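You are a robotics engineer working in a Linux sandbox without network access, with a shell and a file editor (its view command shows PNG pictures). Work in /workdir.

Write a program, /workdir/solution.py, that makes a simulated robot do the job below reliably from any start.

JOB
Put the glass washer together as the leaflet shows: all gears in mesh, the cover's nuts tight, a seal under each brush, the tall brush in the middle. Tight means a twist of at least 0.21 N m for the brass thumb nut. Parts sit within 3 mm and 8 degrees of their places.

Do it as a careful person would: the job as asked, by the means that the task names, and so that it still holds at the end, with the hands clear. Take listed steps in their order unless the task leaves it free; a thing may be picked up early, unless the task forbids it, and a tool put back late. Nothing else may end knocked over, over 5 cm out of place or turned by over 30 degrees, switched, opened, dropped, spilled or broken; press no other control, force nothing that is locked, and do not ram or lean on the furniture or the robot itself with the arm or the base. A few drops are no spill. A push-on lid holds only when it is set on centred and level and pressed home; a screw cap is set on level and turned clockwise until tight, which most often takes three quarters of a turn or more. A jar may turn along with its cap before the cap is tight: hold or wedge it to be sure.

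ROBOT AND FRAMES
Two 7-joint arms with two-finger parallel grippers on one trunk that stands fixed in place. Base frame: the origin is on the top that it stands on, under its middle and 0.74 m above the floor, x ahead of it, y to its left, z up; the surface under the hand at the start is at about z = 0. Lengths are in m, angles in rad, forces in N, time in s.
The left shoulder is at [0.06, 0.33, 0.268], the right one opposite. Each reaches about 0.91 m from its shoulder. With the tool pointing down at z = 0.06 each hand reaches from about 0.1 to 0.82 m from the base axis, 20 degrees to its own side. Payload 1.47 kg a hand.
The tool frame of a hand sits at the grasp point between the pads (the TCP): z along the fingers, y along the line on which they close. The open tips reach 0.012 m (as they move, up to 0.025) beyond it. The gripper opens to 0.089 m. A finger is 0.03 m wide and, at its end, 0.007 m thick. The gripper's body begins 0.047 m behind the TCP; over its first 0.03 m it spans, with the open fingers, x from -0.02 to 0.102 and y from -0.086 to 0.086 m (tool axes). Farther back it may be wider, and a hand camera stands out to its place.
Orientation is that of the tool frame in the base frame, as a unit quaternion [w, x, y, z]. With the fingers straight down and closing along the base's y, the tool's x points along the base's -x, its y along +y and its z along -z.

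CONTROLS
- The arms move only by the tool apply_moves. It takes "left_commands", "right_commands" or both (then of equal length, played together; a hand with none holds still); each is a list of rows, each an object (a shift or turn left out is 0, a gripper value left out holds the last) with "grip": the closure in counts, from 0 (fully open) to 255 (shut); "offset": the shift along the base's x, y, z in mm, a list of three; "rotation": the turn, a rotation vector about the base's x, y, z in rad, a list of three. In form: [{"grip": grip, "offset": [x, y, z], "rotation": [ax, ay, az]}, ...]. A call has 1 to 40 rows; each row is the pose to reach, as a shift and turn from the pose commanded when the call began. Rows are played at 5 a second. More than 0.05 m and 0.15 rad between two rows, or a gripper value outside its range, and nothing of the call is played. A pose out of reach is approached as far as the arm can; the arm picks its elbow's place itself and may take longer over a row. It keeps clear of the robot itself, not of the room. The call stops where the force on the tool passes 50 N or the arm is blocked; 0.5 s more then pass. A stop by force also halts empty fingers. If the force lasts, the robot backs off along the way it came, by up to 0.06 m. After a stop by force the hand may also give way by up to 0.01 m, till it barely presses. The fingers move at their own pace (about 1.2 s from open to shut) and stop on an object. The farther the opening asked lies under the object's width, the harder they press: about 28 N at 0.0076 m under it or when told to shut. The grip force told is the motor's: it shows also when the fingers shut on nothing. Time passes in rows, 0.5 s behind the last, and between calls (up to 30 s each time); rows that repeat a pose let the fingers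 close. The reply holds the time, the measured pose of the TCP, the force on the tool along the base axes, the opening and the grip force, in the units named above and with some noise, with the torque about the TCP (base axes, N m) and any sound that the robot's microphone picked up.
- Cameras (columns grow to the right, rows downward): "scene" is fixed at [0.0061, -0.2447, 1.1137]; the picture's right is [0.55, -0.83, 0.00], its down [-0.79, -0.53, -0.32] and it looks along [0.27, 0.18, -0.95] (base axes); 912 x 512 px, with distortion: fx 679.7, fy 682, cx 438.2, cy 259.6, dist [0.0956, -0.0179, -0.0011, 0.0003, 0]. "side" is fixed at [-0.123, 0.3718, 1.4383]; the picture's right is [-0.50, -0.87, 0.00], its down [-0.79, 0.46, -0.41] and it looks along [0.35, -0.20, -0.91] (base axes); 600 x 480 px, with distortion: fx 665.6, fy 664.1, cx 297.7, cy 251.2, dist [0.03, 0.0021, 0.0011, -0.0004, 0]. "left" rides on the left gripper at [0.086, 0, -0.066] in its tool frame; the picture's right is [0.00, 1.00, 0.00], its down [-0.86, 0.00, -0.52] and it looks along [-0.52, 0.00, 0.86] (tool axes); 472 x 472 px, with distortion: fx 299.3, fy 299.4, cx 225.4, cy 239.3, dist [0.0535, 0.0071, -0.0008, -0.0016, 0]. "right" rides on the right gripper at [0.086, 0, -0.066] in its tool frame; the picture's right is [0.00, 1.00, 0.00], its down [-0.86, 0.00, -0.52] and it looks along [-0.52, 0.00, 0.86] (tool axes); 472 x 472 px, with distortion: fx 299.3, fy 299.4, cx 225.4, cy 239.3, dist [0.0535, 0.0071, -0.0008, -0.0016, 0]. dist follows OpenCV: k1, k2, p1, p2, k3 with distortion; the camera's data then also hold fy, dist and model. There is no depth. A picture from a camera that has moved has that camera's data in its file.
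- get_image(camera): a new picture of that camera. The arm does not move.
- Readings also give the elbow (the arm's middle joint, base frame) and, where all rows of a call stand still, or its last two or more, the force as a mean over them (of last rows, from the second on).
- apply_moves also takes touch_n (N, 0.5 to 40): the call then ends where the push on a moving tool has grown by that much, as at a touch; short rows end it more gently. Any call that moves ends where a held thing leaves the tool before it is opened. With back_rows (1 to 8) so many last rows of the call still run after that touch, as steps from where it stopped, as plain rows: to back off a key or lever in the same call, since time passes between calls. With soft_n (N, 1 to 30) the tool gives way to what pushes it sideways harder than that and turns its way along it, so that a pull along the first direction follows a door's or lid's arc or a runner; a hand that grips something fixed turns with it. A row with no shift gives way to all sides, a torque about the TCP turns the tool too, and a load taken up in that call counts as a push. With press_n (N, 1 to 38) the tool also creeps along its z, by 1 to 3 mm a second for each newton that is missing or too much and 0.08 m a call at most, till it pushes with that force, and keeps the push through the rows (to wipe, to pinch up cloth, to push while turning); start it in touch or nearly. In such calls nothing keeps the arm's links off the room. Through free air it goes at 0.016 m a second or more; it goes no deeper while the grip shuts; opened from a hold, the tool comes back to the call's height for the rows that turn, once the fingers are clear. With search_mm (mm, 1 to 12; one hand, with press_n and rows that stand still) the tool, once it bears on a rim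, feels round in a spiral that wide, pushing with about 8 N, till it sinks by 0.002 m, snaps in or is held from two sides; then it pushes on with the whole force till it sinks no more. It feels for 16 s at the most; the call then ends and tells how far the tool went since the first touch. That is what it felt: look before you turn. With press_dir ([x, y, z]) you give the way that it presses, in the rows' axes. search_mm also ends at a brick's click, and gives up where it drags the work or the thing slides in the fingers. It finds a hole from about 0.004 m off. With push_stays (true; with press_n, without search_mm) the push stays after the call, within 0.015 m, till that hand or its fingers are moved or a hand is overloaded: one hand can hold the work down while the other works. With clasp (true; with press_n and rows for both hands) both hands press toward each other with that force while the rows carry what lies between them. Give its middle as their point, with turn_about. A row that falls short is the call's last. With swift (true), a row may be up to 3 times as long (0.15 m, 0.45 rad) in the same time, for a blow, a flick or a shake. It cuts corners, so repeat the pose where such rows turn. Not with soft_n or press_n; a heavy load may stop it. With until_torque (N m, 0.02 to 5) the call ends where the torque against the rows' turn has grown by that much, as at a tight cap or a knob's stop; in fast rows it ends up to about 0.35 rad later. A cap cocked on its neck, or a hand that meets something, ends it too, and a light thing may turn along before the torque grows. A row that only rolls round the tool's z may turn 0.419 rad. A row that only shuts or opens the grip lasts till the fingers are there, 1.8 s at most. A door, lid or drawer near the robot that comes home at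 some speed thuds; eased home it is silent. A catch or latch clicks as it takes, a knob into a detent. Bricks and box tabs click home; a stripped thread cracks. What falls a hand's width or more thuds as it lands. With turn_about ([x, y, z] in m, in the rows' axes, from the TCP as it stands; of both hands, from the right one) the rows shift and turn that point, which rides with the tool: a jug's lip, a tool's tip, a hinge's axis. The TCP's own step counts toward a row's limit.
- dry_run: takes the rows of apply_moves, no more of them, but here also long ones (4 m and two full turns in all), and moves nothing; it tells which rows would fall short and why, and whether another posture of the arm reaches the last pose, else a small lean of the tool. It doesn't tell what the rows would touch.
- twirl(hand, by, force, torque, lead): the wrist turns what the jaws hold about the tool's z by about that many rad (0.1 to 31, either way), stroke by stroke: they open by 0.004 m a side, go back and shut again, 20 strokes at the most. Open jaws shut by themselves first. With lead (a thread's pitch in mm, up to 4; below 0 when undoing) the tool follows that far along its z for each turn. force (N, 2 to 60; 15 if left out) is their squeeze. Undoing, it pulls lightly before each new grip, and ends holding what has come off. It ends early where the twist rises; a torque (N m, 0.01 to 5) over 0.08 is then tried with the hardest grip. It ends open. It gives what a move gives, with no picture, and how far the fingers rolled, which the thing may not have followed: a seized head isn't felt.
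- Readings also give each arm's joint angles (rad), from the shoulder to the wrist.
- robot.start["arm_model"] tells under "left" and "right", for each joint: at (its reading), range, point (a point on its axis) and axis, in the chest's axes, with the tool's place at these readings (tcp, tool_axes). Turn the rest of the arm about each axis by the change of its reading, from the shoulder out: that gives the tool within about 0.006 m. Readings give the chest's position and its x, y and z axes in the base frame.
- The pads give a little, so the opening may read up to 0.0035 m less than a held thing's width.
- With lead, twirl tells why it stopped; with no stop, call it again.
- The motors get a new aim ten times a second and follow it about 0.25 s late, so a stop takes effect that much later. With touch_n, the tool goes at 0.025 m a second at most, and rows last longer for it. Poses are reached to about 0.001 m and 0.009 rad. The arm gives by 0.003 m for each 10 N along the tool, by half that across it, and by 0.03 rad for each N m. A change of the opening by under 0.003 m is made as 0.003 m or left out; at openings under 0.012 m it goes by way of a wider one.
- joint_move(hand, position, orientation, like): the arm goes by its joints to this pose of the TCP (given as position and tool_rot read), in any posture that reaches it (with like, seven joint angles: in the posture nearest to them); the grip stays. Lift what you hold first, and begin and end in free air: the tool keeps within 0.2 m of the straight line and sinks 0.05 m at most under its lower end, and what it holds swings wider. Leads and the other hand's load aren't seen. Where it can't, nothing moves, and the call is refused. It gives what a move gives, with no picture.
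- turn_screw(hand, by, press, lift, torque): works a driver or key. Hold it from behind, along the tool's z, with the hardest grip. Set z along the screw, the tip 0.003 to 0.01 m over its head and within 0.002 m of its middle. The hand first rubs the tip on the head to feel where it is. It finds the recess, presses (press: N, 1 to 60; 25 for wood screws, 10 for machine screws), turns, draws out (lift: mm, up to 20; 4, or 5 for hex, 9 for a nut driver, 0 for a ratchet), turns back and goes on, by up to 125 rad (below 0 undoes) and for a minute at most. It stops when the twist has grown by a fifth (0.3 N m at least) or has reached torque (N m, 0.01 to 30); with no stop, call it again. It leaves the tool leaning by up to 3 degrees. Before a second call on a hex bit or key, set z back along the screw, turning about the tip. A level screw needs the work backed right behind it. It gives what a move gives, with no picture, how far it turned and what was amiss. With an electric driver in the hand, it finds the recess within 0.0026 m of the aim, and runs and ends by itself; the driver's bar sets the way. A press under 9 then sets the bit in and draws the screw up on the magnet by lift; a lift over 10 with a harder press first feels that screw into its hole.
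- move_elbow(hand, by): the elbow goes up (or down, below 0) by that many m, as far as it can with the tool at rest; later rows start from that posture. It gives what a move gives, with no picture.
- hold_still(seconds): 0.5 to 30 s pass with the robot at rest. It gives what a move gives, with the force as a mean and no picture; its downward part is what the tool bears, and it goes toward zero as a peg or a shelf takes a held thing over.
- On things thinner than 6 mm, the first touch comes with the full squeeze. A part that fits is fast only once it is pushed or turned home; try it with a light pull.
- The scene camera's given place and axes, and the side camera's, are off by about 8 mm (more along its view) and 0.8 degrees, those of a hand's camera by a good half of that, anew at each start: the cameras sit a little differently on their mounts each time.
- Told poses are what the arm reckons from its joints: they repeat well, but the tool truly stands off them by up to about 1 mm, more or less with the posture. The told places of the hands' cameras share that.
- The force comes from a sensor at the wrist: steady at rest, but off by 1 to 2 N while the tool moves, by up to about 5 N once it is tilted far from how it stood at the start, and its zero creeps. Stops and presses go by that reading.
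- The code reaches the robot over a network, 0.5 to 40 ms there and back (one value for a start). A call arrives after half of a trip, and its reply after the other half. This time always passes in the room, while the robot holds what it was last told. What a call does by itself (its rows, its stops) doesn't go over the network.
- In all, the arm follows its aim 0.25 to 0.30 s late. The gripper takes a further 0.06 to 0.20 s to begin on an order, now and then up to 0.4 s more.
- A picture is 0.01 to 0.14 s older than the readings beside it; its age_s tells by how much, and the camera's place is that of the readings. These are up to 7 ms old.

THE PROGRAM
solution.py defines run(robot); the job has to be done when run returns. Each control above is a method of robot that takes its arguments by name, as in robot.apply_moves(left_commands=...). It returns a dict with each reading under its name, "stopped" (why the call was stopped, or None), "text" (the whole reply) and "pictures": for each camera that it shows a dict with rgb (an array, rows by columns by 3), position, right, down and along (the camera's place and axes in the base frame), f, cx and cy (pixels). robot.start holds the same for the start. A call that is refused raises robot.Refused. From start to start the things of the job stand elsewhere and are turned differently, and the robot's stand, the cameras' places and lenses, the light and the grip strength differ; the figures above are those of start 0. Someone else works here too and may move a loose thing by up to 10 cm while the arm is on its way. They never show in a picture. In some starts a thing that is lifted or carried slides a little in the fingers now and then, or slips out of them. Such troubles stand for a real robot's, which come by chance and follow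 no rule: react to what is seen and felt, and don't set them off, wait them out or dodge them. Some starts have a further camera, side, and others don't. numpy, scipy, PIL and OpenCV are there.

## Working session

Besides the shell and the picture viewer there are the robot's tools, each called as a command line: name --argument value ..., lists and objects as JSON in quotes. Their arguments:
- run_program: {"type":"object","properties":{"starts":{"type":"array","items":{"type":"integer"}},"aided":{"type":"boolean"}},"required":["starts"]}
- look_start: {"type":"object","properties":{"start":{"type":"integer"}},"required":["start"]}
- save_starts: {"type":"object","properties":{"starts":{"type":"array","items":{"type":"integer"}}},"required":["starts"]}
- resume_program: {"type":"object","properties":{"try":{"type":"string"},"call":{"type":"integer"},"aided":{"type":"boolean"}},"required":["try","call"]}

Start 0 reads:
time: 0.0
left_position: [0.3749, 0.1133, 0.3271]
left_tool_rot: [0.0, -0.001, 1.0, 0.0]
left_contact_force: [0.0, 0.0, 0.0]
left_ft_torque: [0.0, 0.0, 0.0]
left_finger_gap: 0.0889
left_grip_force: 0.1
left_joint angles: [0.559, -0.328, 0.037, 2.087, 0.012, 1.381, -2.55]
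left_elbow: [0.021, 0.3519, 0.5621]
right_position: [0.4637, -0.3052, 0.2652]
right_tool_rot: [0.0, -0.001, 1.0, 0.0]
right_contact_force: [0.0, 0.0, 0.0]
right_ft_torque: [0.0, 0.0, 0.0]
right_finger_gap: 0.0889
right_grip_force: 0.0
right_joint angles: [1.257, -0.511, -1.005, 2.164, -0.443, 1.297, -2.7]
right_elbow: [0.065, -0.4568, 0.537]
chest position: [-0.0001, 0.0001, 0.268]
chest axes: [[1.0, 0.0004, 0.0], [-0.0004, 1.0, 0.0], [0.0, 0.0, 1.0]]
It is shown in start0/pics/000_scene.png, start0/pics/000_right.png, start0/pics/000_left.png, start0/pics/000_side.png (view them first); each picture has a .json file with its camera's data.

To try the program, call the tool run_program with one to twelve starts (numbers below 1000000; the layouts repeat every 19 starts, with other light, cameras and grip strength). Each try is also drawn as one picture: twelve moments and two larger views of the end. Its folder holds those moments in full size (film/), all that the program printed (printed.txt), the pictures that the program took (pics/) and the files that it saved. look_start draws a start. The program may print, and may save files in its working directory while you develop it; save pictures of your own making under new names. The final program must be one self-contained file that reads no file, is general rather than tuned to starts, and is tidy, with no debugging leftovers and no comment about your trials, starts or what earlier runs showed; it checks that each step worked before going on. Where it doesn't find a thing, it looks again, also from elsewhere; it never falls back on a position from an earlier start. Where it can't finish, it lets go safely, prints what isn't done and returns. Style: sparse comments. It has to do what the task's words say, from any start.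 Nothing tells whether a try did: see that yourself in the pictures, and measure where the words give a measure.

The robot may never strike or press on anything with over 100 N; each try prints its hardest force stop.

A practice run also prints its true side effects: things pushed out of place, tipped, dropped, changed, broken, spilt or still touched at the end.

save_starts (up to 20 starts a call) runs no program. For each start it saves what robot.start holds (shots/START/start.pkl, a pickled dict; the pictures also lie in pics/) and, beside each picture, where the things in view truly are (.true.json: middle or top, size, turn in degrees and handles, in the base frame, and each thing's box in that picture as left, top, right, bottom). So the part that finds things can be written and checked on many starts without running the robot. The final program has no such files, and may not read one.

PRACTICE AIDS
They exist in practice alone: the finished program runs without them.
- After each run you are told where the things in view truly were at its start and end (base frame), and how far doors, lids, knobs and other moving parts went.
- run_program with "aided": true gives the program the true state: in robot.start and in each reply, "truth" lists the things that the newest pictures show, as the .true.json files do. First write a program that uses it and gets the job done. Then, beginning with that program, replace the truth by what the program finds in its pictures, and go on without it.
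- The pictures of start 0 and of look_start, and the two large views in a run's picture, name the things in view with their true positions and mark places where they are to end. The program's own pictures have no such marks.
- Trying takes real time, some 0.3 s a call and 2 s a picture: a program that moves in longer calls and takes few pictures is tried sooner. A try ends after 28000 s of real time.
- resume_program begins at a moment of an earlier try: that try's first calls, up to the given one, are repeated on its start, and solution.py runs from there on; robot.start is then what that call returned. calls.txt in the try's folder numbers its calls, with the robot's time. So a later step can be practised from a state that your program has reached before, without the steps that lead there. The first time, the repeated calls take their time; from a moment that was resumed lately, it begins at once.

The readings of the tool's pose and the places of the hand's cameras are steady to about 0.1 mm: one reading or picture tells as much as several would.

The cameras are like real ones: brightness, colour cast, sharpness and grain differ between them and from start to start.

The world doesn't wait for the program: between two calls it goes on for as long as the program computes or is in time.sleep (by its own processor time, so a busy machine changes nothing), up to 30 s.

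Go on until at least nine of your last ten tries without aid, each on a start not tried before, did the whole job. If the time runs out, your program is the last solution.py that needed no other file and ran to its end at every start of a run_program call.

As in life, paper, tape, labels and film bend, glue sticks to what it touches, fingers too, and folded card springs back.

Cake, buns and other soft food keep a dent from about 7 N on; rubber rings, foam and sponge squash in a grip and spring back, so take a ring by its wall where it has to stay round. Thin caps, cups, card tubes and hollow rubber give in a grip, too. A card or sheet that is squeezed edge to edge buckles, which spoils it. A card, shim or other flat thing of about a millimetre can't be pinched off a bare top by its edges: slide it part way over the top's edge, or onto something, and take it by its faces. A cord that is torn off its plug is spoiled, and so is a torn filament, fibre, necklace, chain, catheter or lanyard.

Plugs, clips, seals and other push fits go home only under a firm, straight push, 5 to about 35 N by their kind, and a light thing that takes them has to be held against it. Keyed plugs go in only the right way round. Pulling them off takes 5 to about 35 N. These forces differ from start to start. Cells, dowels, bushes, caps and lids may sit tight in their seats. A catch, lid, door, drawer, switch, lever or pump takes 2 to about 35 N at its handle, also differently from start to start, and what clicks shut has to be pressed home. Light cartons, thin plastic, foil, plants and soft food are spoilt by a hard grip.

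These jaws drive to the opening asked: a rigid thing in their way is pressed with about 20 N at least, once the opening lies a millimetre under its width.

```bash
cd /workdir; ls -laR . | head -50; cat start0/pics/*.json; nproc; free -g; python3 -c "import cv2,scipy,numpy,sys;print(cv2.__version__,scipy.__version__,numpy.__version__,sys.version)"
```

```text
.:
total 16
drwxr-xr-x  4 agent agent 4096 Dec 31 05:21 .
drwxr-xr-x 22 root  root  4096 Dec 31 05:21 ..
drwxr-xr-x  2 agent agent 4096 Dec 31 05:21 pics
drwxr-xr-x  3 agent agent 4096 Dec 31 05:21 start0

./pics:
total 8
drwxr-xr-x 2 agent agent 4096 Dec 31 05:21 .
drwxr-xr-x 4 agent agent 4096 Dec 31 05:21 ..

./start0:
total 12
drwxr-xr-x 3 agent agent 4096 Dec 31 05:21 .
drwxr-xr-x 4 agent agent 4096 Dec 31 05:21 ..
drwxr-xr-x 2 agent agent 4096 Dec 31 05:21 pics

./start0/pics:
total 1656
drwxr-xr-x 2 agent agent   4096 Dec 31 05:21 .
drwxr-xr-x 3 agent agent   4096 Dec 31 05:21 ..
-rw-r--r-- 1 agent agent    276 Jan  1  1970 000_left.json
-rw-r--r-- 1 agent agent 246811 Jan  1  1970 000_left.png
-rw-r--r-- 1 agent agent    276 Jan  1  1970 000_right.json
-rw-r--r-- 1 agent agent 292307 Jan  1  1970 000_right.png
-rw-r--r-- 1 agent agent    278 Jan  1  1970 000_scene.json
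-rw-r--r-- 1 agent agent 713646 Jan  1  1970 000_scene.png
-rw-r--r-- 1 agent agent    273 Jan  1  1970 000_side.json
-rw-r--r-- 1 agent agent 406946 Jan  1  1970 000_side.png
{"position": [0.2885, 0.1137, 0.3928], "right": [-0.0007, 1.0, -0.0006], "down": [0.8561, 0.0008, 0.5167], "along": [0.5167, -0.0002, -0.8561], "f": 299.3, "cx": 225.4, "cy": 239.3, "fy": 299.4, "dist": [0.0535, 0.0071, -0.0008, -0.0016, 0], "model": "radial", "age_s": 0.027}{"position": [0.3768, -0.3048, 0.3318], "right": [-0.0007, 1.0, -0.0004], "down": [0.8562, 0.0007, 0.5167], "along": [0.5167, 0.0001, -0.8562], "f": 299.3, "cx": 225.4, "cy": 239.3, "fy": 299.4, "dist": [0.0535, 0.0071, -0.0008, -0.0016, 0], "model": "radial", "age_s": 0.037}{"position": [0.0061, -0.2447, 1.1137], "right": [0.5545, -0.8322, 0.0], "down": [-0.7885, -0.5254, -0.3197], "along": [0.2661, 0.1773, -0.9475], "f": 679.7, "cx": 438.2, "cy": 259.6, "fy": 682.0, "dist": [0.0956, -0.0179, -0.0011, 0.0003, 0], "model": "radial", "age_s": 0.047}{"position": [-0.123, 0.3718, 1.4383], "right": [-0.4989, -0.8667, 0.0], "down": [-0.792, 0.4559, -0.4061], "along": [0.352, -0.2026, -0.9138], "f": 665.6, "cx": 297.7, "cy": 251.2, "fy": 664.1, "dist": [0.03, 0.0021, 0.0011, -0.0004, 0], "model": "radial", "age_s": 0.032}2
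               total        used        free      shared  buff/cache   available
Mem:               3           0           3           0           0           3
Swap:              0           0           0
4.12.0 1.16.1 2.3.5 3.13.15 (main, Aug  5 2026, 12:25:43) [GCC 15.3.0]
```

View /workdir/start0/pics/000_scene.png

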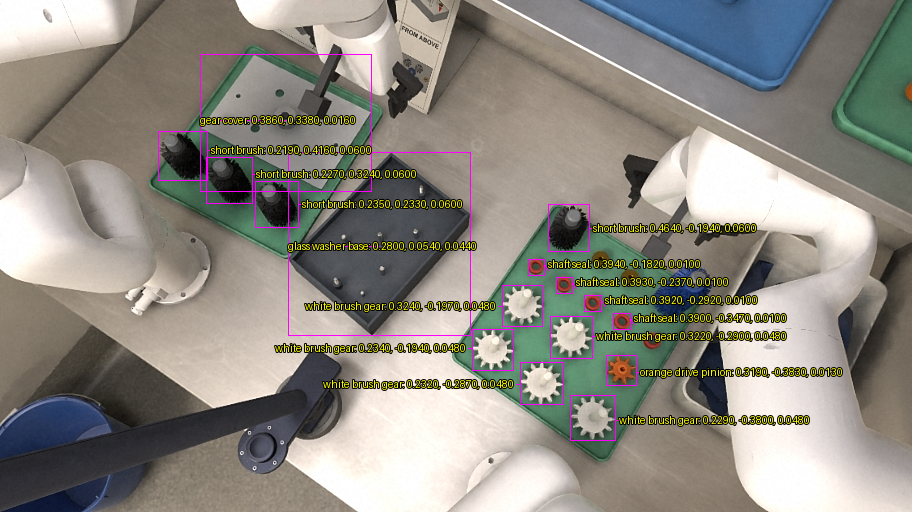

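View /workdir/start0/pics/000_right.png

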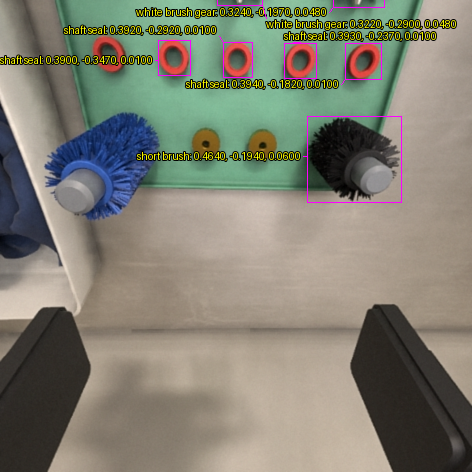

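View /workdir/start0/pics/000_left.png

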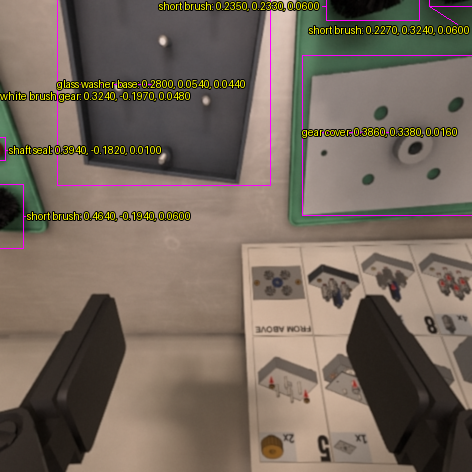

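View /workdir/start0/pics/000_side.png

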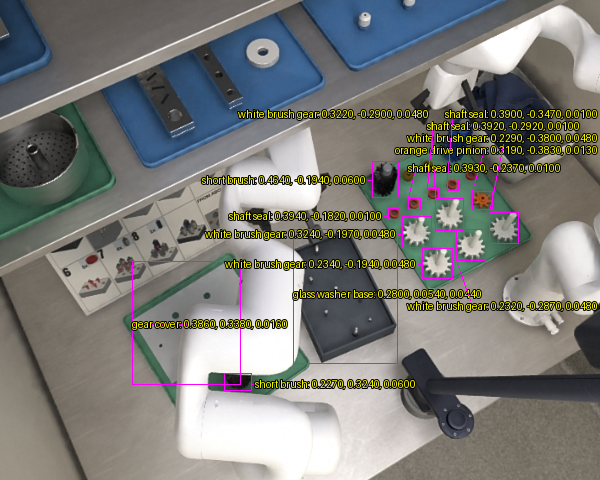

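save_starts --starts '[0,1,2,3,4,5,6,7,8,9,10,11,12,13,14,15,16,17,18]'

```text
shots/0: start.pkl, pics/000_scene.true.json, pics/000_right.true.json, pics/000_left.true.json, pics/000_side.true.json
shots/1: start.pkl, pics/000_scene.true.json, pics/000_right.true.json, pics/000_left.true.json, pics/000_side.true.json
shots/2: start.pkl, pics/000_scene.true.json, pics/000_right.true.json, pics/000_left.true.json, pics/000_side.true.json
shots/3: start.pkl, pics/000_scene.true.json, pics/000_right.true.json, pics/000_left.true.json
shots/4: start.pkl, pics/000_scene.true.json, pics/000_right.true.json, pics/000_left.true.json, pics/000_side.true.json
shots/5: start.pkl, pics/000_scene.true.json, pics/000_right.true.json, pics/000_left.true.json
shots/6: start.pkl, pics/000_scene.true.json, pics/000_right.true.json, pics/000_left.true.json, pics/000_side.true.json
shots/7: start.pkl, pics/000_scene.true.json, pics/000_right.true.json, pics/000_left.true.json, pics/000_side.true.json
shots/8: start.pkl, pics/000_scene.true.json, pics/000_right.true.json, pics/000_left.true.json, pics/000_side.true.json
shots/9: start.pkl, pics/000_scene.true.json, pics/000_right.true.json, pics/000_left.true.json
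shots/10: start.pkl, pics/000_scene.true.json, pics/000_right.true.json, pics/000_left.true.json, pics/000_side.true.json
shots/11: start.pkl, pics/000_scene.true.json, pics/000_right.true.json, pics/000_left.true.json, pics/000_side.true.json
shots/12: start.pkl, pics/000_scene.true.json, pics/000_right.true.json, pics/000_left.true.json, pics/000_side.true.json
shots/13: start.pkl, pics/000_scene.true.json, pics/000_right.true.json, pics/000_left.true.json, pics/000_side.true.json
shots/14: start.pkl, pics/000_scene.true.json, pics/000_right.true.json, pics/000_left.true.json
shots/15: start.pkl, pics/000_scene.true.json, pics/000_right.true.json, pics/000_left.true.json, pics/000_side.true.json
shots/16: start.pkl, pics/000_scene.true.json, pics/000_right.true.json, pics/000_left.true.json, pics/000_side.true.json
shots/17: start.pkl, pics/000_scene.true.json, pics/000_right.true.json, pics/000_left.true.json, pics/000_side.true.json
shots/18: start.pkl, pics/000_scene.true.json, pics/000_right.true.json, pics/000_left.true.json, pics/000_side.true.json
```

```bash
cd /workdir; ls shots/0 shots/0/pics; python3 -m json.tool --compact shots/0/pics/000_scene.true.json; python3 -c "
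import pickle
d=pickle.load(open('shots/0/start.pkl','rb'))
for k,v in d.items():
    if k=='pictures':
        for c,p in v.items(): print(c,{a:(b.shape if a=='rgb' else b) for a,b in p.items()})
    else: print(k,':',v)
"
python3 -c "
import pickle,cv2,numpy as np
ims=[]
for i in range(19):
    d=pickle.load(open(f'shots/{i}/start.pkl','rb'))
    im=d['pictures']['scene']['rgb'][:,:,::-1].copy()
    print(i,im.shape,d['left_position'],d['right_position'],d['pictures']['scene']['position'],d['pictures']['scene']['f'],d['pictures']['left']['f'],d['pictures']['left']['rgb'].shape)
    im=cv2.resize(im,(684,384),interpolation=cv2.INTER_AREA)
    cv2.putText(im,str(i),(10,30),0,1,(0,255,255),2)
    ims.append(im)
ims.append(ims[0]*0)
ims.append(ims[0]*0)
cv2.imwrite('/tmp/a.png',np.vstack([np.hstack(ims[i*3:i*3+3]) for i in range(3)]))
cv2.imwrite('/tmp/b.png',np.vstack([np.hstack(ims[i*3:i*3+3]) for i in range(3,7)]))
"
```

```text
shots/0:
pics
start.pkl

shots/0/pics:
000_left.json
000_left.png
000_left.true.json
000_right.json
000_right.png
000_right.true.json
000_scene.json
000_scene.png
000_scene.true.json
000_side.json
000_side.png
000_side.true.json
{"time_s":0.0,"things":[{"name":"glass washer base","centre":[0.28,0.054,0.044],"size":[0.25,0.174,0.088],"yaw":173.0,"tilt":0,"foot_top_z":[0.0,0.088],"box":[288,152,470,335]},{"name":"gear cover","centre":[0.386,0.338,0.016],"size":[0.25,0.174,0.021],"yaw":-85.0,"tilt":0,"foot_top_z":[0.005,0.026],"box":[200,54,371,191]},{"name":"orange drive pinion","centre":[0.319,-0.383,0.013],"size":[0.046,0.046,0.016],"yaw":-92.0,"tilt":0,"foot_top_z":[0.005,0.021],"box":[606,355,636,385]},{"name":"white brush gear","centre":[0.234,-0.194,0.048],"size":[0.066,0.066,0.085],"yaw":-92.0,"tilt":0,"foot_top_z":[0.005,0.09],"box":[472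,329,513,370]},{"name":"shaft seal","centre":[0.394,-0.182,0.01],"size":[0.025,0.025,0.01],"yaw":-92.0,"tilt":0,"foot_top_z":[0.005,0.015],"box":[528,259,544,275]},{"name":"short brush","centre":[0.219,0.416,0.06],"size":[0.052,0.052,0.11],"yaw":-85.0,"tilt":0,"foot_top_z":[0.005,0.115],"box":[158,131,207,180]},{"name":"white brush gear","centre":[0.232,-0.287,0.048],"size":[0.066,0.066,0.085],"yaw":-92.0,"tilt":0,"foot_top_z":[0.005,0.09],"box":[520,362,563,404]},{"name":"shaft seal","centre":[0.393,-0.237,0.01],"size":[0.025,0.025,0.01],"yaw":-92.0,"tilt":0,"foot_top_z":[0.005,0.015],"box":[556,277,572,293]},{"name":"short brush","centre":[0.227,0.324,0.06],"size":[0.052,0.052,0.11],"yaw":-85.0,"tilt":0,"foot_top_z":[0.005,0.115],"box":[206,157,252,203]},{"name":"white brush gear","centre":[0.229,-0.38,0.048],"size":[0.066,0.066,0.085],"yaw":-92.0,"tilt":0,"foot_top_z":[0.005,0.09],"box":[570,395,615,440]},{"name":"shaft seal","centre":[0.392,-0.292,0.01],"size":[0.025,0.025,0.01],"yaw":-92.0,"tilt":0,"foot_top_z":[0.005,0.015],"box":[584,295,601,311]},{"name":"short brush","centre":[0.235,0.233,0.06],"size":[0.052,0.052,0.11],"yaw":-85.0,"tilt":0,"foot_top_z":[0.005,0.115],"box":[255,181,298,227]},{"name":"white brush gear","centre":[0.324,-0.197,0.048],"size":[0.066,0.066,0.085],"yaw":-92.0,"tilt":0,"foot_top_z":[0.005,0.09],"box":[502,285,542,326]},{"name":"shaft seal","centre":[0.39,-0.347,0.01],"size":[0.025,0.025,0.01],"yaw":-92.0,"tilt":0,"foot_top_z":[0.005,0.015],"box":[613,313,630,329]},{"name":"short brush","centre":[0.464,-0.194,0.06],"size":[0.052,0.052,0.11],"yaw":-92.0,"tilt":0,"foot_top_z":[0.005,0.115],"box":[548,204,589,251]},{"name":"white brush gear","centre":[0.322,-0.29,0.048],"size":[0.066,0.066,0.085],"yaw":-92.0,"tilt":0,"foot_top_z":[0.005,0.09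],"box":[550,316,592,358]}]}
stopped : None
text : time: 0.0
left_position: [0.3749, 0.1133, 0.3271]
left_tool_rot: [0.0, -0.001, 1.0, 0.0]
left_contact_force: [0.0, 0.0, 0.0]
left_ft_torque: [0.0, 0.0, 0.0]
left_finger_gap: 0.0889
left_grip_force: 0.1
left_joint angles: [0.559, -0.328, 0.037, 2.087, 0.012, 1.381, -2.55]
left_elbow: [0.021, 0.3519, 0.5621]
right_position: [0.4637, -0.3052, 0.2652]
right_tool_rot: [0.0, -0.001, 1.0, 0.0]
right_contact_force: [0.0, 0.0, 0.0]
right_ft_torque: [0.0, 0.0, 0.0]
right_finger_gap: 0.0889
right_grip_force: 0.0
right_joint angles: [1.257, -0.511, -1.005, 2.164, -0.443, 1.297, -2.7]
right_elbow: [0.065, -0.4568, 0.537]
chest position: [-0.0001, 0.0001, 0.268]
chest axes: [[1.0, 0.0004, 0.0], [-0.0004, 1.0, 0.0], [0.0, 0.0, 1.0]]
time : 0.0
left_position : [0.3749, 0.1133, 0.3271]
left_tool_rot : [0.0, -0.001, 1.0, 0.0]
left_contact_force : [0.0, 0.0, 0.0]
left_ft_torque : [0.0, 0.0, 0.0]
left_finger_gap : 0.0889
left_grip_force : 0.1
left_joint angles : [0.559, -0.328, 0.037, 2.087, 0.012, 1.381, -2.55]
left_elbow : [0.021, 0.3519, 0.5621]
right_position : [0.4637, -0.3052, 0.2652]
right_tool_rot : [0.0, -0.001, 1.0, 0.0]
right_contact_force : [0.0, 0.0, 0.0]
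right_ft_torque : [0.0, 0.0, 0.0]
right_finger_gap : 0.0889
right_grip_force : 0.0
right_joint angles : [1.257, -0.511, -1.005, 2.164, -0.443, 1.297, -2.7]
right_elbow : [0.065, -0.4568, 0.537]
chest position : [-0.0001, 0.0001, 0.268]
chest axes : [[1.0, 0.0004, 0.0], [-0.0004, 1.0, 0.0], [0.0, 0.0, 1.0]]
scene {'position': array([ 0.0061, -0.2447,  1.1137]), 'right': array([ 0.5545, -0.8322,  0.    ]), 'down': array([-0.7885, -0.5254, -0.3197]), 'along': array([ 0.2661,  0.1773, -0.9475]), 'f': 679.7, 'cx': 438.2, 'cy': 259.6, 'fy': 682.0, 'dist': array([ 0.0956, -0.0179, -0.0011,  0.0003,  0.    ]), 'model': 'radial', 'age_s': 0.047, 'rgb': (512, 912, 3)}
right {'position': array([ 0.3768, -0.3048,  0.3318]), 'right': array([-7.e-04,  1.e+00, -4.e-04]), 'down': array([8.562e-01, 7.000e-04, 5.167e-01]), 'along': array([ 5.167e-01,  1.000e-04, -8.562e-01]), 'f': 299.3, 'cx': 225.4, 'cy': 239.3, 'fy': 299.4, 'dist': array([ 0.0535,  0.0071, -0.0008, -0.0016,  0.    ]), 'model': 'radial', 'age_s': 0.037, 'rgb': (472, 472, 3)}
left {'position': array([0.2885, 0.1137, 0.3928]), 'right': array([-7.e-04,  1.e+00, -6.e-04]), 'down': array([8.561e-01, 8.000e-04, 5.167e-01]), 'along': array([ 5.167e-01, -2.000e-04, -8.561e-01]), 'f': 299.3, 'cx': 225.4, 'cy': 239.3, 'fy': 299.4, 'dist': array([ 0.0535,  0.0071, -0.0008, -0.0016,  0.    ]), 'model': 'radial', 'age_s': 0.027, 'rgb': (472, 472, 3)}
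side {'position': array([-0.123 ,  0.3718,  1.4383]), 'right': array([-0.4989, -0.8667,  0.    ]), 'down': array([-0.792 ,  0.4559, -0.4061]), 'along': array([ 0.352 , -0.2026, -0.9138]), 'f': 665.6, 'cx': 297.7, 'cy': 251.2, 'fy': 664.1, 'dist': array([ 0.03  ,  0.0021,  0.0011, -0.0004,  0.    ]), 'model': 'radial', 'age_s': 0.032, 'rgb': (480, 600, 3)}
arm_model : {'left': {'at': [0.55851, -0.3283, 0.03683, 2.08811, 0.01239, 1.38108, -2.54993], 'range': [[-3.05433, 3.05433], [-2.02458, 2.05949], [-3.05433, 3.05433], [-0.05236, 3.15905], [-3.05433, 3.05433], [-1.65806, 3.10669], [-3.05433, 3.05433]], 'point': [[0.06, 0.33, 0.0], [0.06, 0.33, 0.0], [-0.0201, 0.3801, 0.2774], [0.021, 0.3521, 0.2943], [0.3119, 0.1557, 0.3059], [0.3119, 0.1557, 0.3059], [0.375, 0.1133, 0.209]], 'axis': [[0.0, 0.0, -1.0], [0.5299, 0.848, 0.0], [0.2734, -0.1708, -0.9466], [0.5592, 0.829, 0.0119], [-0.8154, 0.5474, 0.1882], [0.5573, 0.8303, -0.0002], [-0.0002, 0.0004, 1.0]], 'slides': [False, False, False, False, False, False, False], 'tcp': [0.375, 0.1133, 0.0592], 'tool_axes': [[-1.0, -0.0006, -0.0002], [-0.0006, 1.0, -0.0004], [0.0002, -0.0004, -1.0]]}, 'right': {'at': [1.25594, -0.51173, -1.00531, 2.16421, -0.44419, 1.2973, -2.70037], 'range': [[-3.05433, 3.05433], [-2.02458, 2.05949], [-3.05433, 3.05433], [-0.05236, 3.15905], [-3.05433, 3.05433], [-1.65806, 3.10669], [-3.05433, 3.05433]], 'point': [[0.06, -0.33, 0.0], [0.06, -0.33, 0.0], [0.0156, -0.4664, 0.2555], [0.0653, -0.4568, 0.2693], [0.3947, -0.3378, 0.2442], [0.3947, -0.3378, 0.2442], [0.4634, -0.3053, 0.1472]], 'axis': [[0.0, 0.0, 1.0], [-0.9508, 0.3097, 0.0], [-0.1517, -0.4656, 0.8719], [-0.2814, 0.8659, 0.4135], [0.8704, 0.4118, -0.27], [-0.4277, 0.9039, -0.0003], [0.0002, -0.0002, -1.0]], 'slides': [False, False, False, False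, False, False, False], 'tcp': [0.4635, -0.3053, -0.0026], 'tool_axes': [[-1.0, -0.0007, -0.0002], [-0.0007, 1.0, -0.0002], [0.0002, -0.0002, -1.0]]}}
0 (512, 912, 3) [0.3749, 0.1133, 0.3271] [0.4637, -0.3052, 0.2652] [ 0.0061 -0.2447  1.1137] 679.7 299.3 (472, 472, 3)
1 (512, 912, 3) [0.3821, 0.0894, 0.2959] [0.3762, -0.2691, 0.315] [-0.0878 -0.0052  0.7829] 380.5 299.3 (472, 472, 3)
2 (512, 912, 3) [0.4923, 0.106, 0.2423] [0.394, -0.2431, 0.2745] [-0.0883 -0.0088  0.7828] 307.8 299.3 (472, 472, 3)
3 (512, 912, 3) [0.2644, 0.1816, 0.3459] [0.4315, -0.1669, 0.275] [0.0218 0.0738 1.1721] 679.7 299.3 (472, 472, 3)
4 (512, 912, 3) [0.3914, -0.0085, 0.2936] [0.4235, -0.3757, 0.2637] [-0.0904 -0.006   0.7806] 327.4 299.3 (472, 472, 3)
5 (512, 912, 3) [0.3201, -0.0153, 0.3273] [0.437, -0.4685, 0.2834] [0.1033 0.0807 1.1159] 468.8 299.3 (472, 472, 3)
6 (512, 912, 3) [0.3059, 0.2451, 0.3453] [0.4483, -0.1141, 0.2658] [-0.091   0.0164  0.7816] 346.3 299.3 (472, 472, 3)
7 (512, 912, 3) [0.3111, 0.0762, 0.3352] [0.5501, -0.3304, 0.2164] [-0.0307 -0.4773  1.0204] 679.7 299.3 (472, 472, 3)
8 (512, 912, 3) [0.3059, 0.0957, 0.3643] [0.3445, -0.1867, 0.3334] [0.1019 0.3431 1.1144] 622.4 299.3 (472, 472, 3)
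9 (512, 912, 3) [0.2827, 0.1512, 0.3479] [0.3147, -0.0591, 0.3298] [-0.033   0.2215  1.1404] 679.7 299.3 (472, 472, 3)
10 (512, 912, 3) [0.3773, 0.1045, 0.242] [0.4197, -0.196, 0.278] [0.0341 0.3191 1.1161] 679.7 299.3 (472, 472, 3)
11 (512, 912, 3) [0.4518, 0.1013, 0.2747] [0.4697, -0.3647, 0.2655] [-0.0904 -0.5145  0.9967] 611.9 299.3 (472, 472, 3)
12 (512, 912, 3) [0.3299, 0.2105, 0.3367] [0.4292, -0.1732, 0.3001] [-0.0923  0.0146  0.7799] 346.6 299.3 (472, 472, 3)
13 (512, 912, 3) [0.3906, 0.2479, 0.3074] [0.3819, -0.0878, 0.242] [-0.0455  0.399   1.1312] 679.7 299.3 (472, 472, 3)
14 (512, 912, 3) [0.3894, 0.2496, 0.2781] [0.3115, -0.0749, 0.3143] [-0.0333  0.3444  1.1445] 679.7 299.3 (472, 472, 3)
15 (512, 912, 3) [0.3856, 0.0682, 0.2808] [0.3864, -0.2538, 0.315] [-0.0928 -0.001   0.7783] 346.1 299.3 (472, 472, 3)
16 (512, 912, 3) [0.32, 0.0193, 0.3201] [0.2874, -0.2658, 0.3581] [-0.0945 -0.0193  0.7792] 346.7 299.3 (472, 472, 3)
17 (512, 912, 3) [0.4608, 0.0452, 0.2423] [0.37, -0.2785, 0.3084] [-0.1582 -0.4534  1.0309] 567.5 299.3 (472, 472, 3)
18 (512, 912, 3) [0.3568, 0.1619, 0.3296] [0.3015, -0.1075, 0.3518] [-0.0916  0.021   0.7822] 385.2 299.3 (472, 472, 3)
```

View /tmp/a.png

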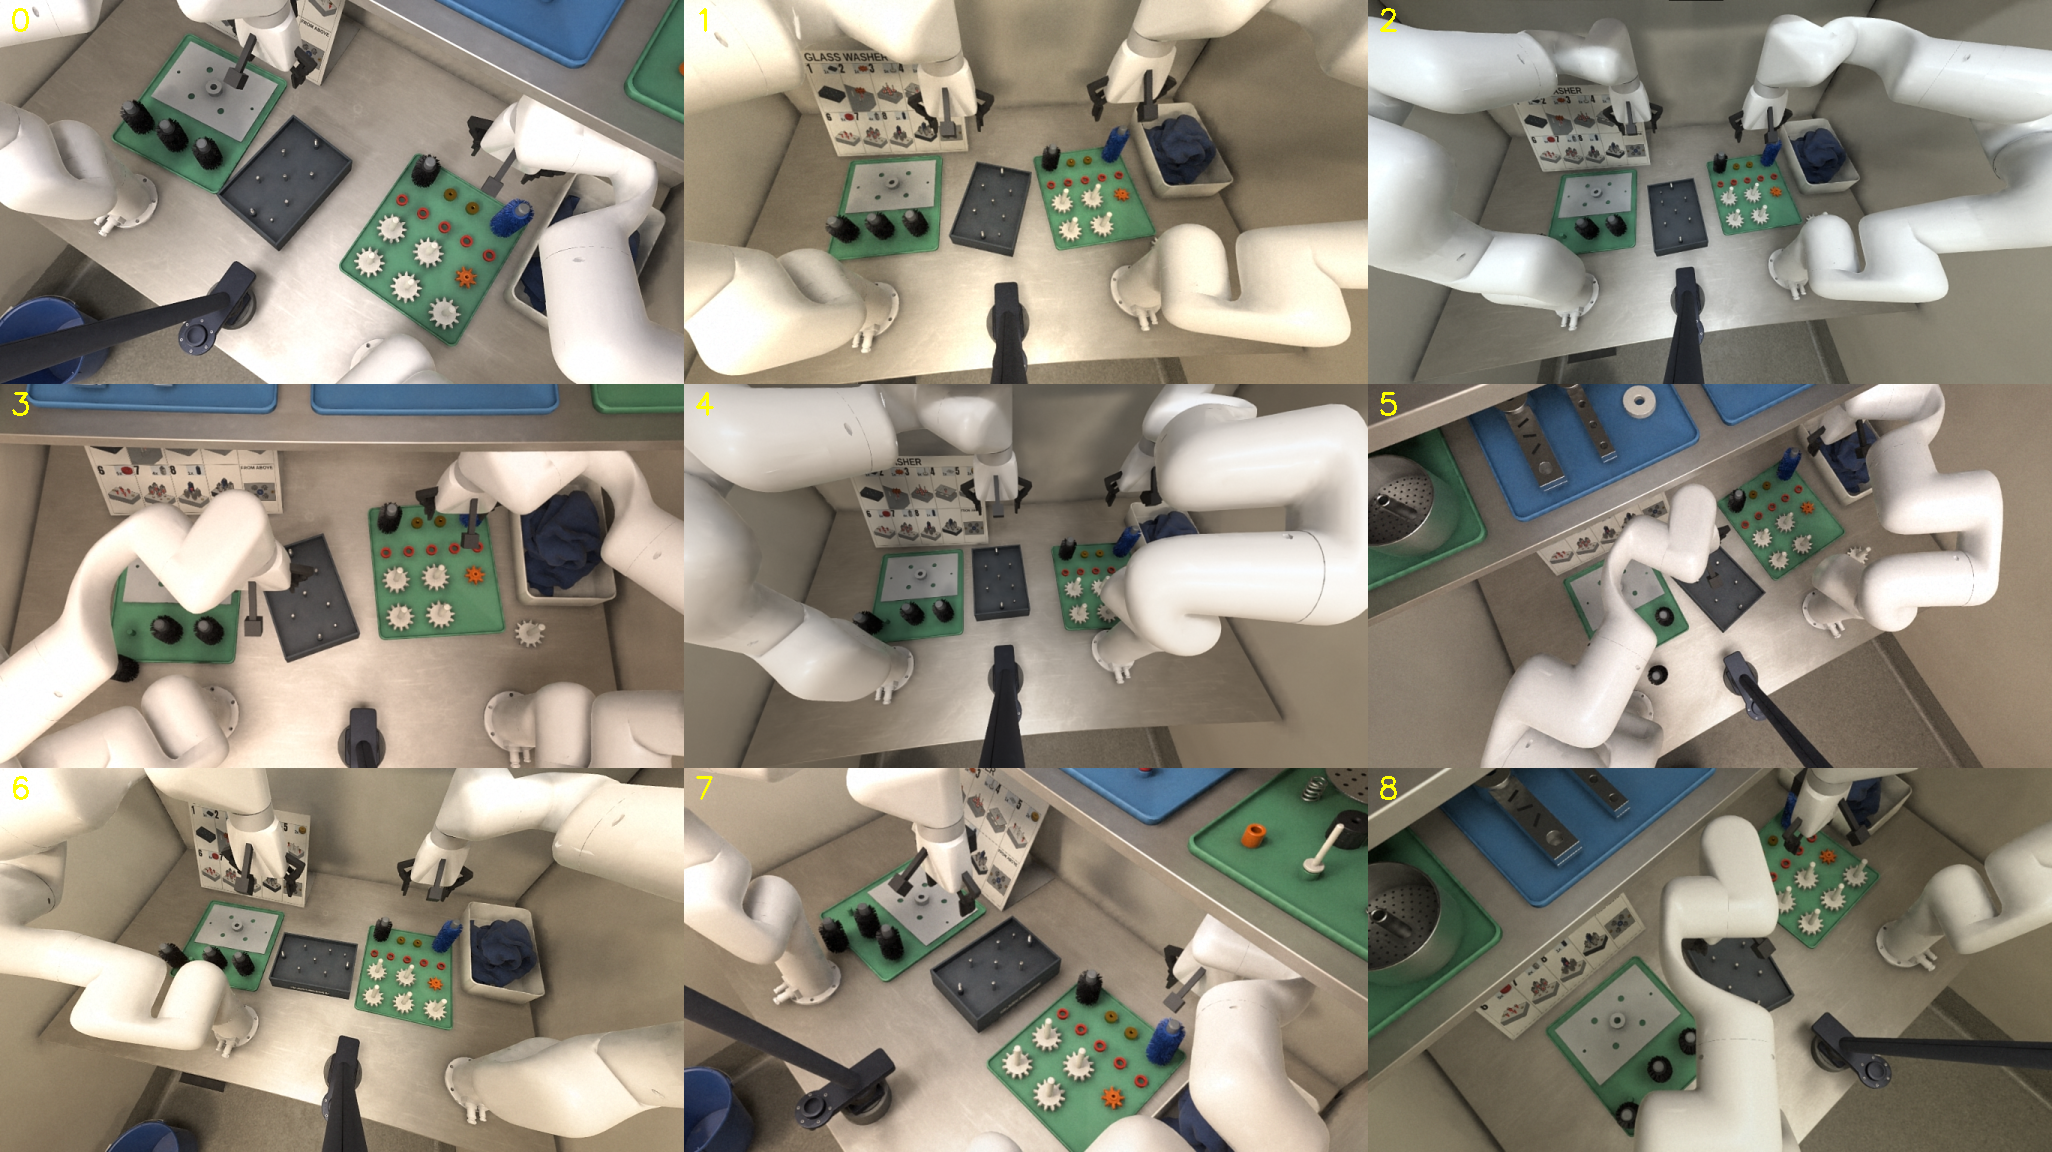

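View /tmp/b.png

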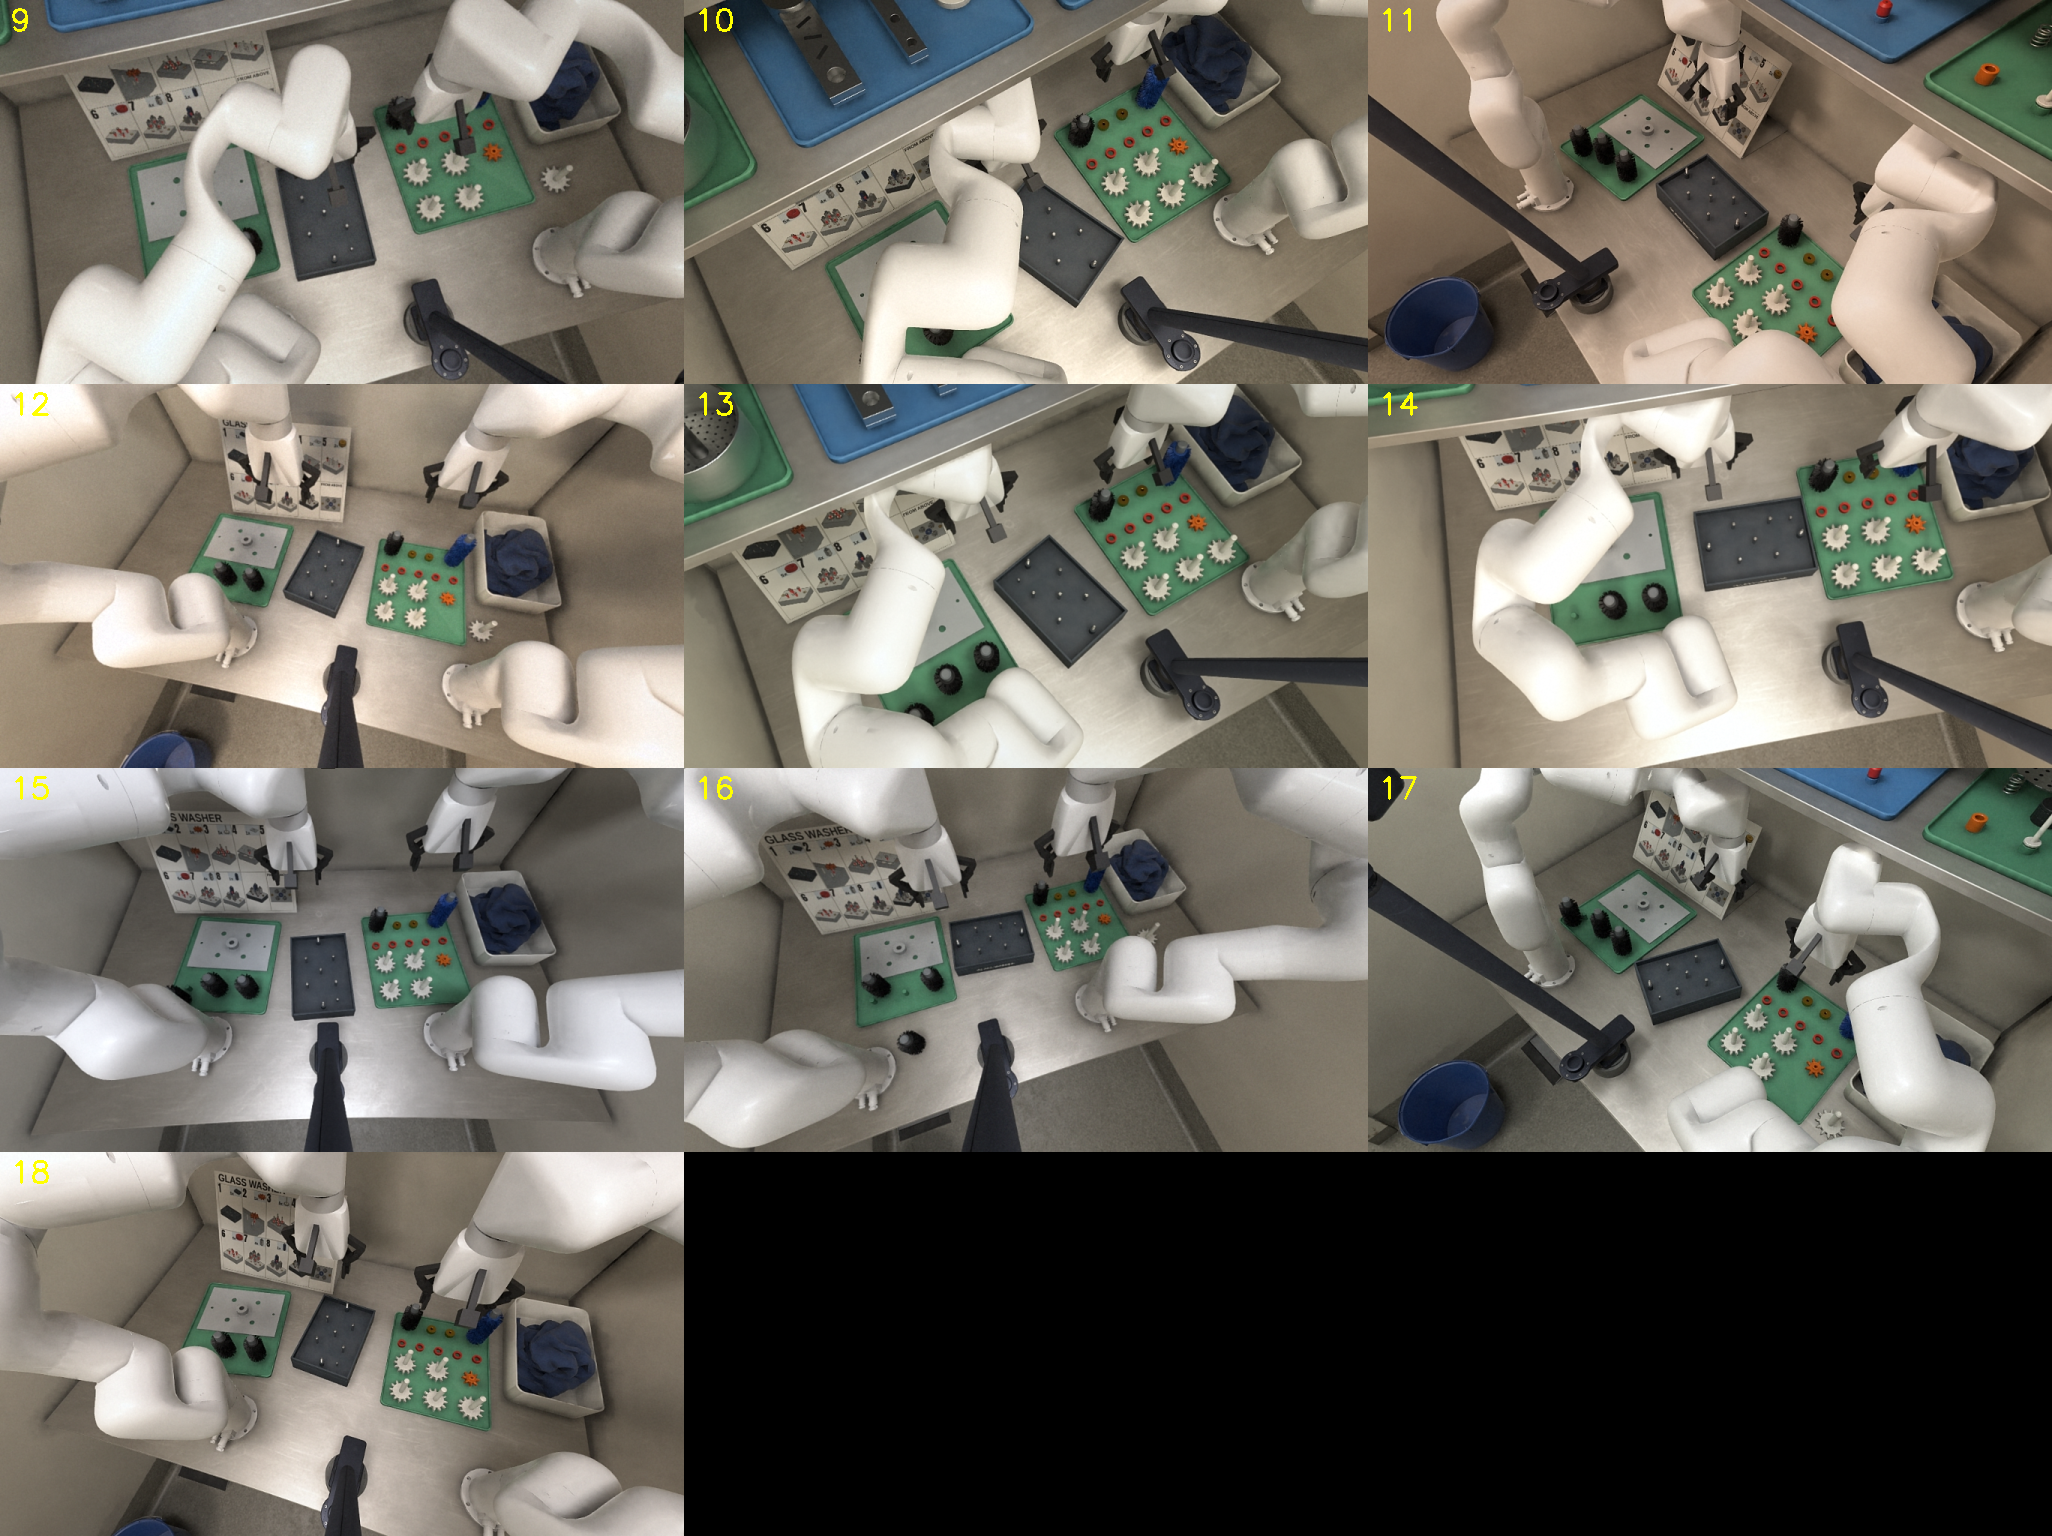

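```bash
cd /workdir; python3 -c "
import json,glob
for i in range(19):
    T={}
    for f in glob.glob(f'shots/{i}/pics/*.true.json'):
        for t in json.load(open(f))['things']:
            T[(t['name'],tuple(t['centre']))]=t
    print('== ',i)
    by={}
    for k in sorted(T):
        t=T[k]; by.setdefault(k[0],[]).append('%.0f,%.0f,%.0f@%.0f'%(*[c*1000 for c in t['centre']],t.get('yaw',999)))
    for n in by: print('  ',n,by[n] if 'seal' not in n else len(by[n]))
    if i in (1,): 
        seen=set()
        for k in sorted(T):
            if k[0] not in seen: print(T[k]); seen.add(k[0])
"
```

```text
==  0
   gear cover ['386,338,16@-85']
   glass washer base ['280,54,44@173']
   orange drive pinion ['319,-383,13@-92']
   shaft seal 4
   short brush ['219,416,60@-85', '227,324,60@-85', '235,233,60@-85', '464,-194,60@-92']
   white brush gear ['229,-380,48@-92', '232,-287,48@-92', '234,-194,48@-92', '322,-290,48@-92', '324,-197,48@-92']
==  1
   gear cover ['418,332,16@-89']
   glass washer base ['307,24,44@163']
   orange drive pinion ['337,-367,13@-84']
   shaft seal 4
   short brush ['256,420,60@-89', '258,328,60@-89', '261,236,60@-89', '457,-161,60@-84']
   white brush gear ['165,-435,43@-6', '228,-192,48@-84', '238,-284,48@-84', '318,-182,48@-84', '328,-275,48@-84']
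{'name': 'gear cover', 'centre': [0.418, 0.332, 0.016], 'size': [0.25, 0.174, 0.021], 'yaw': -89.0, 'tilt': 0, 'foot_top_z': [0.005, 0.026], 'box': [311, 94, 478, 243]}
{'name': 'glass washer base', 'centre': [0.307, 0.024, 0.044], 'size': [0.25, 0.174, 0.088], 'yaw': 163.0, 'tilt': 0, 'foot_top_z': [0.0, 0.088], 'box': [30, -18, 280, 226]}
{'name': 'orange drive pinion', 'centre': [0.337, -0.367, 0.013], 'size': [0.046, 0.046, 0.016], 'yaw': -84.0, 'tilt': 0, 'foot_top_z': [0.005, 0.021]}
{'name': 'shaft seal', 'centre': [0.386, -0.158, 0.01], 'size': [0.025, 0.025, 0.01], 'yaw': -84.0, 'tilt': 0, 'foot_top_z': [0.005, 0.015], 'box': [-14, 138, 18, 164]}
{'name': 'short brush', 'centre': [0.256, 0.42, 0.06], 'size': [0.052, 0.052, 0.11], 'yaw': -89.0, 'tilt': 0, 'foot_top_z': [0.005, 0.115]}
{'name': 'white brush gear', 'centre': [0.165, -0.435, 0.043], 'size': [0.066, 0.066, 0.085], 'yaw': -6.0, 'tilt': 0, 'foot_top_z': [0.0, 0.085]}
==  2
   gear cover ['409,307,16@-90']
   glass washer base ['273,15,44@5']
   orange drive pinion ['342,-374,13@-87']
   shaft seal 4
   short brush ['209,431,60@123', '249,215,60@-90', '249,307,60@-90', '471,-173,60@-87']
   white brush gear ['203,-474,43@-127', '242,-193,48@-87', '247,-286,48@-87', '332,-188,48@-87', '337,-281,48@-87']
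==  3
   gear cover ['398,428,16@-91']
   glass washer base ['321,128,44@-160']
   orange drive pinion ['389,-270,13@-85']
   shaft seal 4
   short brush ['154,519,55@-20', '237,338,60@-91', '238,430,60@-91', '513,-67,60@-85']
   white brush gear ['252,-383,43@-102', '284,-92,48@-85', '292,-185,48@-85', '374,-85,48@-85', '381,-177,48@-85']
==  4
   gear cover ['364,276,16@-89']
   glass washer base ['308,3,44@-178']
   orange drive pinion ['267,-439,13@-91']
   shaft seal 5
   short brush ['186,397,60@175', '204,273,60@-89', '206,181,60@-89', '409,-247,60@-91']
   white brush gear ['178,-344,48@-91', '179,-251,48@-91', '268,-346,48@-91', '269,-253,48@-91']
==  5
   gear cover ['419,213,16@-89']
   glass washer base ['280,-69,44@15']
   orange drive pinion ['371,-463,13@-83']
   shaft seal 4
   short brush ['120,211,55@5', '259,211,60@-89', '260,119,60@-89', '487,-254,60@-83']
   white brush gear ['156,-517,43@-168', '259,-288,48@-83', '270,-381,48@-83', '349,-278,48@-83', '360,-370,48@-83']
==  6
   gear cover ['391,464,16@-88']
   glass washer base ['292,150,44@-88']
   orange drive pinion ['327,-236,13@-90']
   shaft seal 4
   short brush ['212,587,60@-5', '231,459,60@-88', '234,368,60@-88', '466,-42,60@-90']
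   white brush gear ['237,-236,48@-90', '237,-143,48@-90', '237,-50,48@-90', '327,-143,48@-90', '327,-50,48@-90']
==  7
   gear cover ['399,370,16@-87']
   glass washer base ['389,51,44@0']
   orange drive pinion ['378,-329,13@-87']
   shaft seal 4
   short brush ['156,380,55@-102', '239,362,60@-87', '244,270,60@-87', '509,-130,60@-87']
   white brush gear ['172,-398,43@70', '279,-148,48@-87', '284,-241,48@-87', '369,-143,48@-87', '374,-236,48@-87']
==  8
   gear cover ['400,325,16@-91']
   glass washer base ['292,34,44@-16']
   orange drive pinion ['355,-383,13@-87']
   shaft seal 4
   short brush ['213,439,60@94', '238,236,60@-91', '240,328,60@-91', '483,-182,60@-87']
   white brush gear ['254,-203,48@-87', '259,-296,48@-87', '265,-389,48@-87', '344,-198,48@-87', '349,-290,48@-87']
==  9
   gear cover ['415,419,16@-90']
   glass washer base ['274,153,44@177']
   orange drive pinion ['327,-272,13@-89']
   shaft seal 4
   short brush ['113,445,55@-137', '255,327,60@-90', '255,419,60@-90', '465,-77,60@-89']
   white brush gear ['227,-385,43@-106', '235,-87,48@-89', '236,-180,48@-89', '325,-86,48@-89', '326,-179,48@-89']
==  10
   gear cover ['366,371,16@-90']
   glass washer base ['243,67,44@21']
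   orange drive pinion ['279,-326,13@-91']
   shaft seal 4
   short brush ['206,279,60@-90', '206,371,60@-90', '221,499,60@98', '422,-135,60@-91']
   white brush gear ['189,-325,48@-91', '190,-232,48@-91', '192,-139,48@-91', '280,-233,48@-91', '282,-140,48@-91']
==  11
   gear cover ['398,358,16@-81']
   glass washer base ['366,13,44@-90']
   orange drive pinion ['327,-374,13@-89']
   shaft seal 4
   short brush ['204,399,60@-157', '240,333,60@-81', '254,242,60@-81', '462,-178,60@-89']
   white brush gear ['221,-476,43@134', '232,-191,48@-89', '235,-284,48@-89', '322,-188,48@-89', '325,-281,48@-89']
==  12
   gear cover ['386,416,16@-90']
   glass washer base ['310,113,44@169']
   orange drive pinion ['313,-281,13@-90']
   shaft seal 4
   short brush ['144,493,55@-10', '226,323,60@-90', '226,415,60@-90', '455,-89,60@-90']
   white brush gear ['224,-187,48@-90', '224,-94,48@-90', '229,-373,43@47', '314,-188,48@-90', '314,-95,48@-90']
==  13
   gear cover ['357,430,16@-87']
   glass washer base ['248,125,44@14']
   orange drive pinion ['272,-279,13@-88']
   shaft seal 4
   short brush ['154,506,60@-110', '197,421,60@-87', '202,329,60@-87', '403,-80,60@-88']
   white brush gear ['174,-97,48@-88', '178,-190,48@-88', '182,-283,48@-88', '264,-93,48@-88', '268,-186,48@-88']
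==  14
   gear cover ['366,478,16@-90']
   glass washer base ['293,147,44@-91']
   orange drive pinion ['280,-234,13@-90']
   shaft seal 5
   short brush ['206,386,60@-90', '206,478,60@-90', '420,-41,60@-90']
   white brush gear ['190,-234,48@-90', '190,-141,48@-90', '190,-48,48@-90', '280,-141,48@-90', '280,-48,48@-90']
==  15
   gear cover ['360,308,16@-95']
   glass washer base ['233,19,44@-176']
   orange drive pinion ['290,-371,13@-86']
   shaft seal 4
   short brush ['165,419,60@84', '193,230,60@-95', '201,322,60@-95', '418,-169,60@-86']
   white brush gear ['138,-483,43@-62', '189,-191,48@-86', '195,-284,48@-86', '278,-185,48@-86', '284,-278,48@-86']
==  16
   gear cover ['415,219,16@-90']
   glass washer base ['340,-74,44@-95']
   orange drive pinion ['330,-484,13@-90']
   shaft seal 4
   short brush ['90,207,55@55', '255,127,60@-90', '283,283,60@93', '470,-291,60@-90']
   white brush gear ['221,-585,43@-95', '240,-391,48@-90', '240,-298,48@-90', '330,-391,48@-90', '330,-298,48@-90']
==  17
   gear cover ['399,320,16@-91']
   glass washer base ['283,9,44@154']
   orange drive pinion ['330,-384,13@-90']
   shaft seal 4
   short brush ['205,422,60@23', '238,230,60@-91', '239,322,60@-91', '470,-191,60@-90']
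   white brush gear ['240,-291,48@-90', '240,-198,48@-90', '246,-482,43@-124', '330,-291,48@-90', '330,-198,48@-90']
==  18
   gear cover ['390,458,16@-81']
   glass washer base ['359,131,44@175']
   orange drive pinion ['356,-276,13@-88']
   shaft seal 4
   short brush ['138,494,55@-27', '233,432,60@-81', '248,341,60@-81', '488,-78,60@-88']
   white brush gear ['258,-94,48@-88', '262,-187,48@-88', '266,-280,48@-88', '348,-90,48@-88', '352,-183,48@-88']
```

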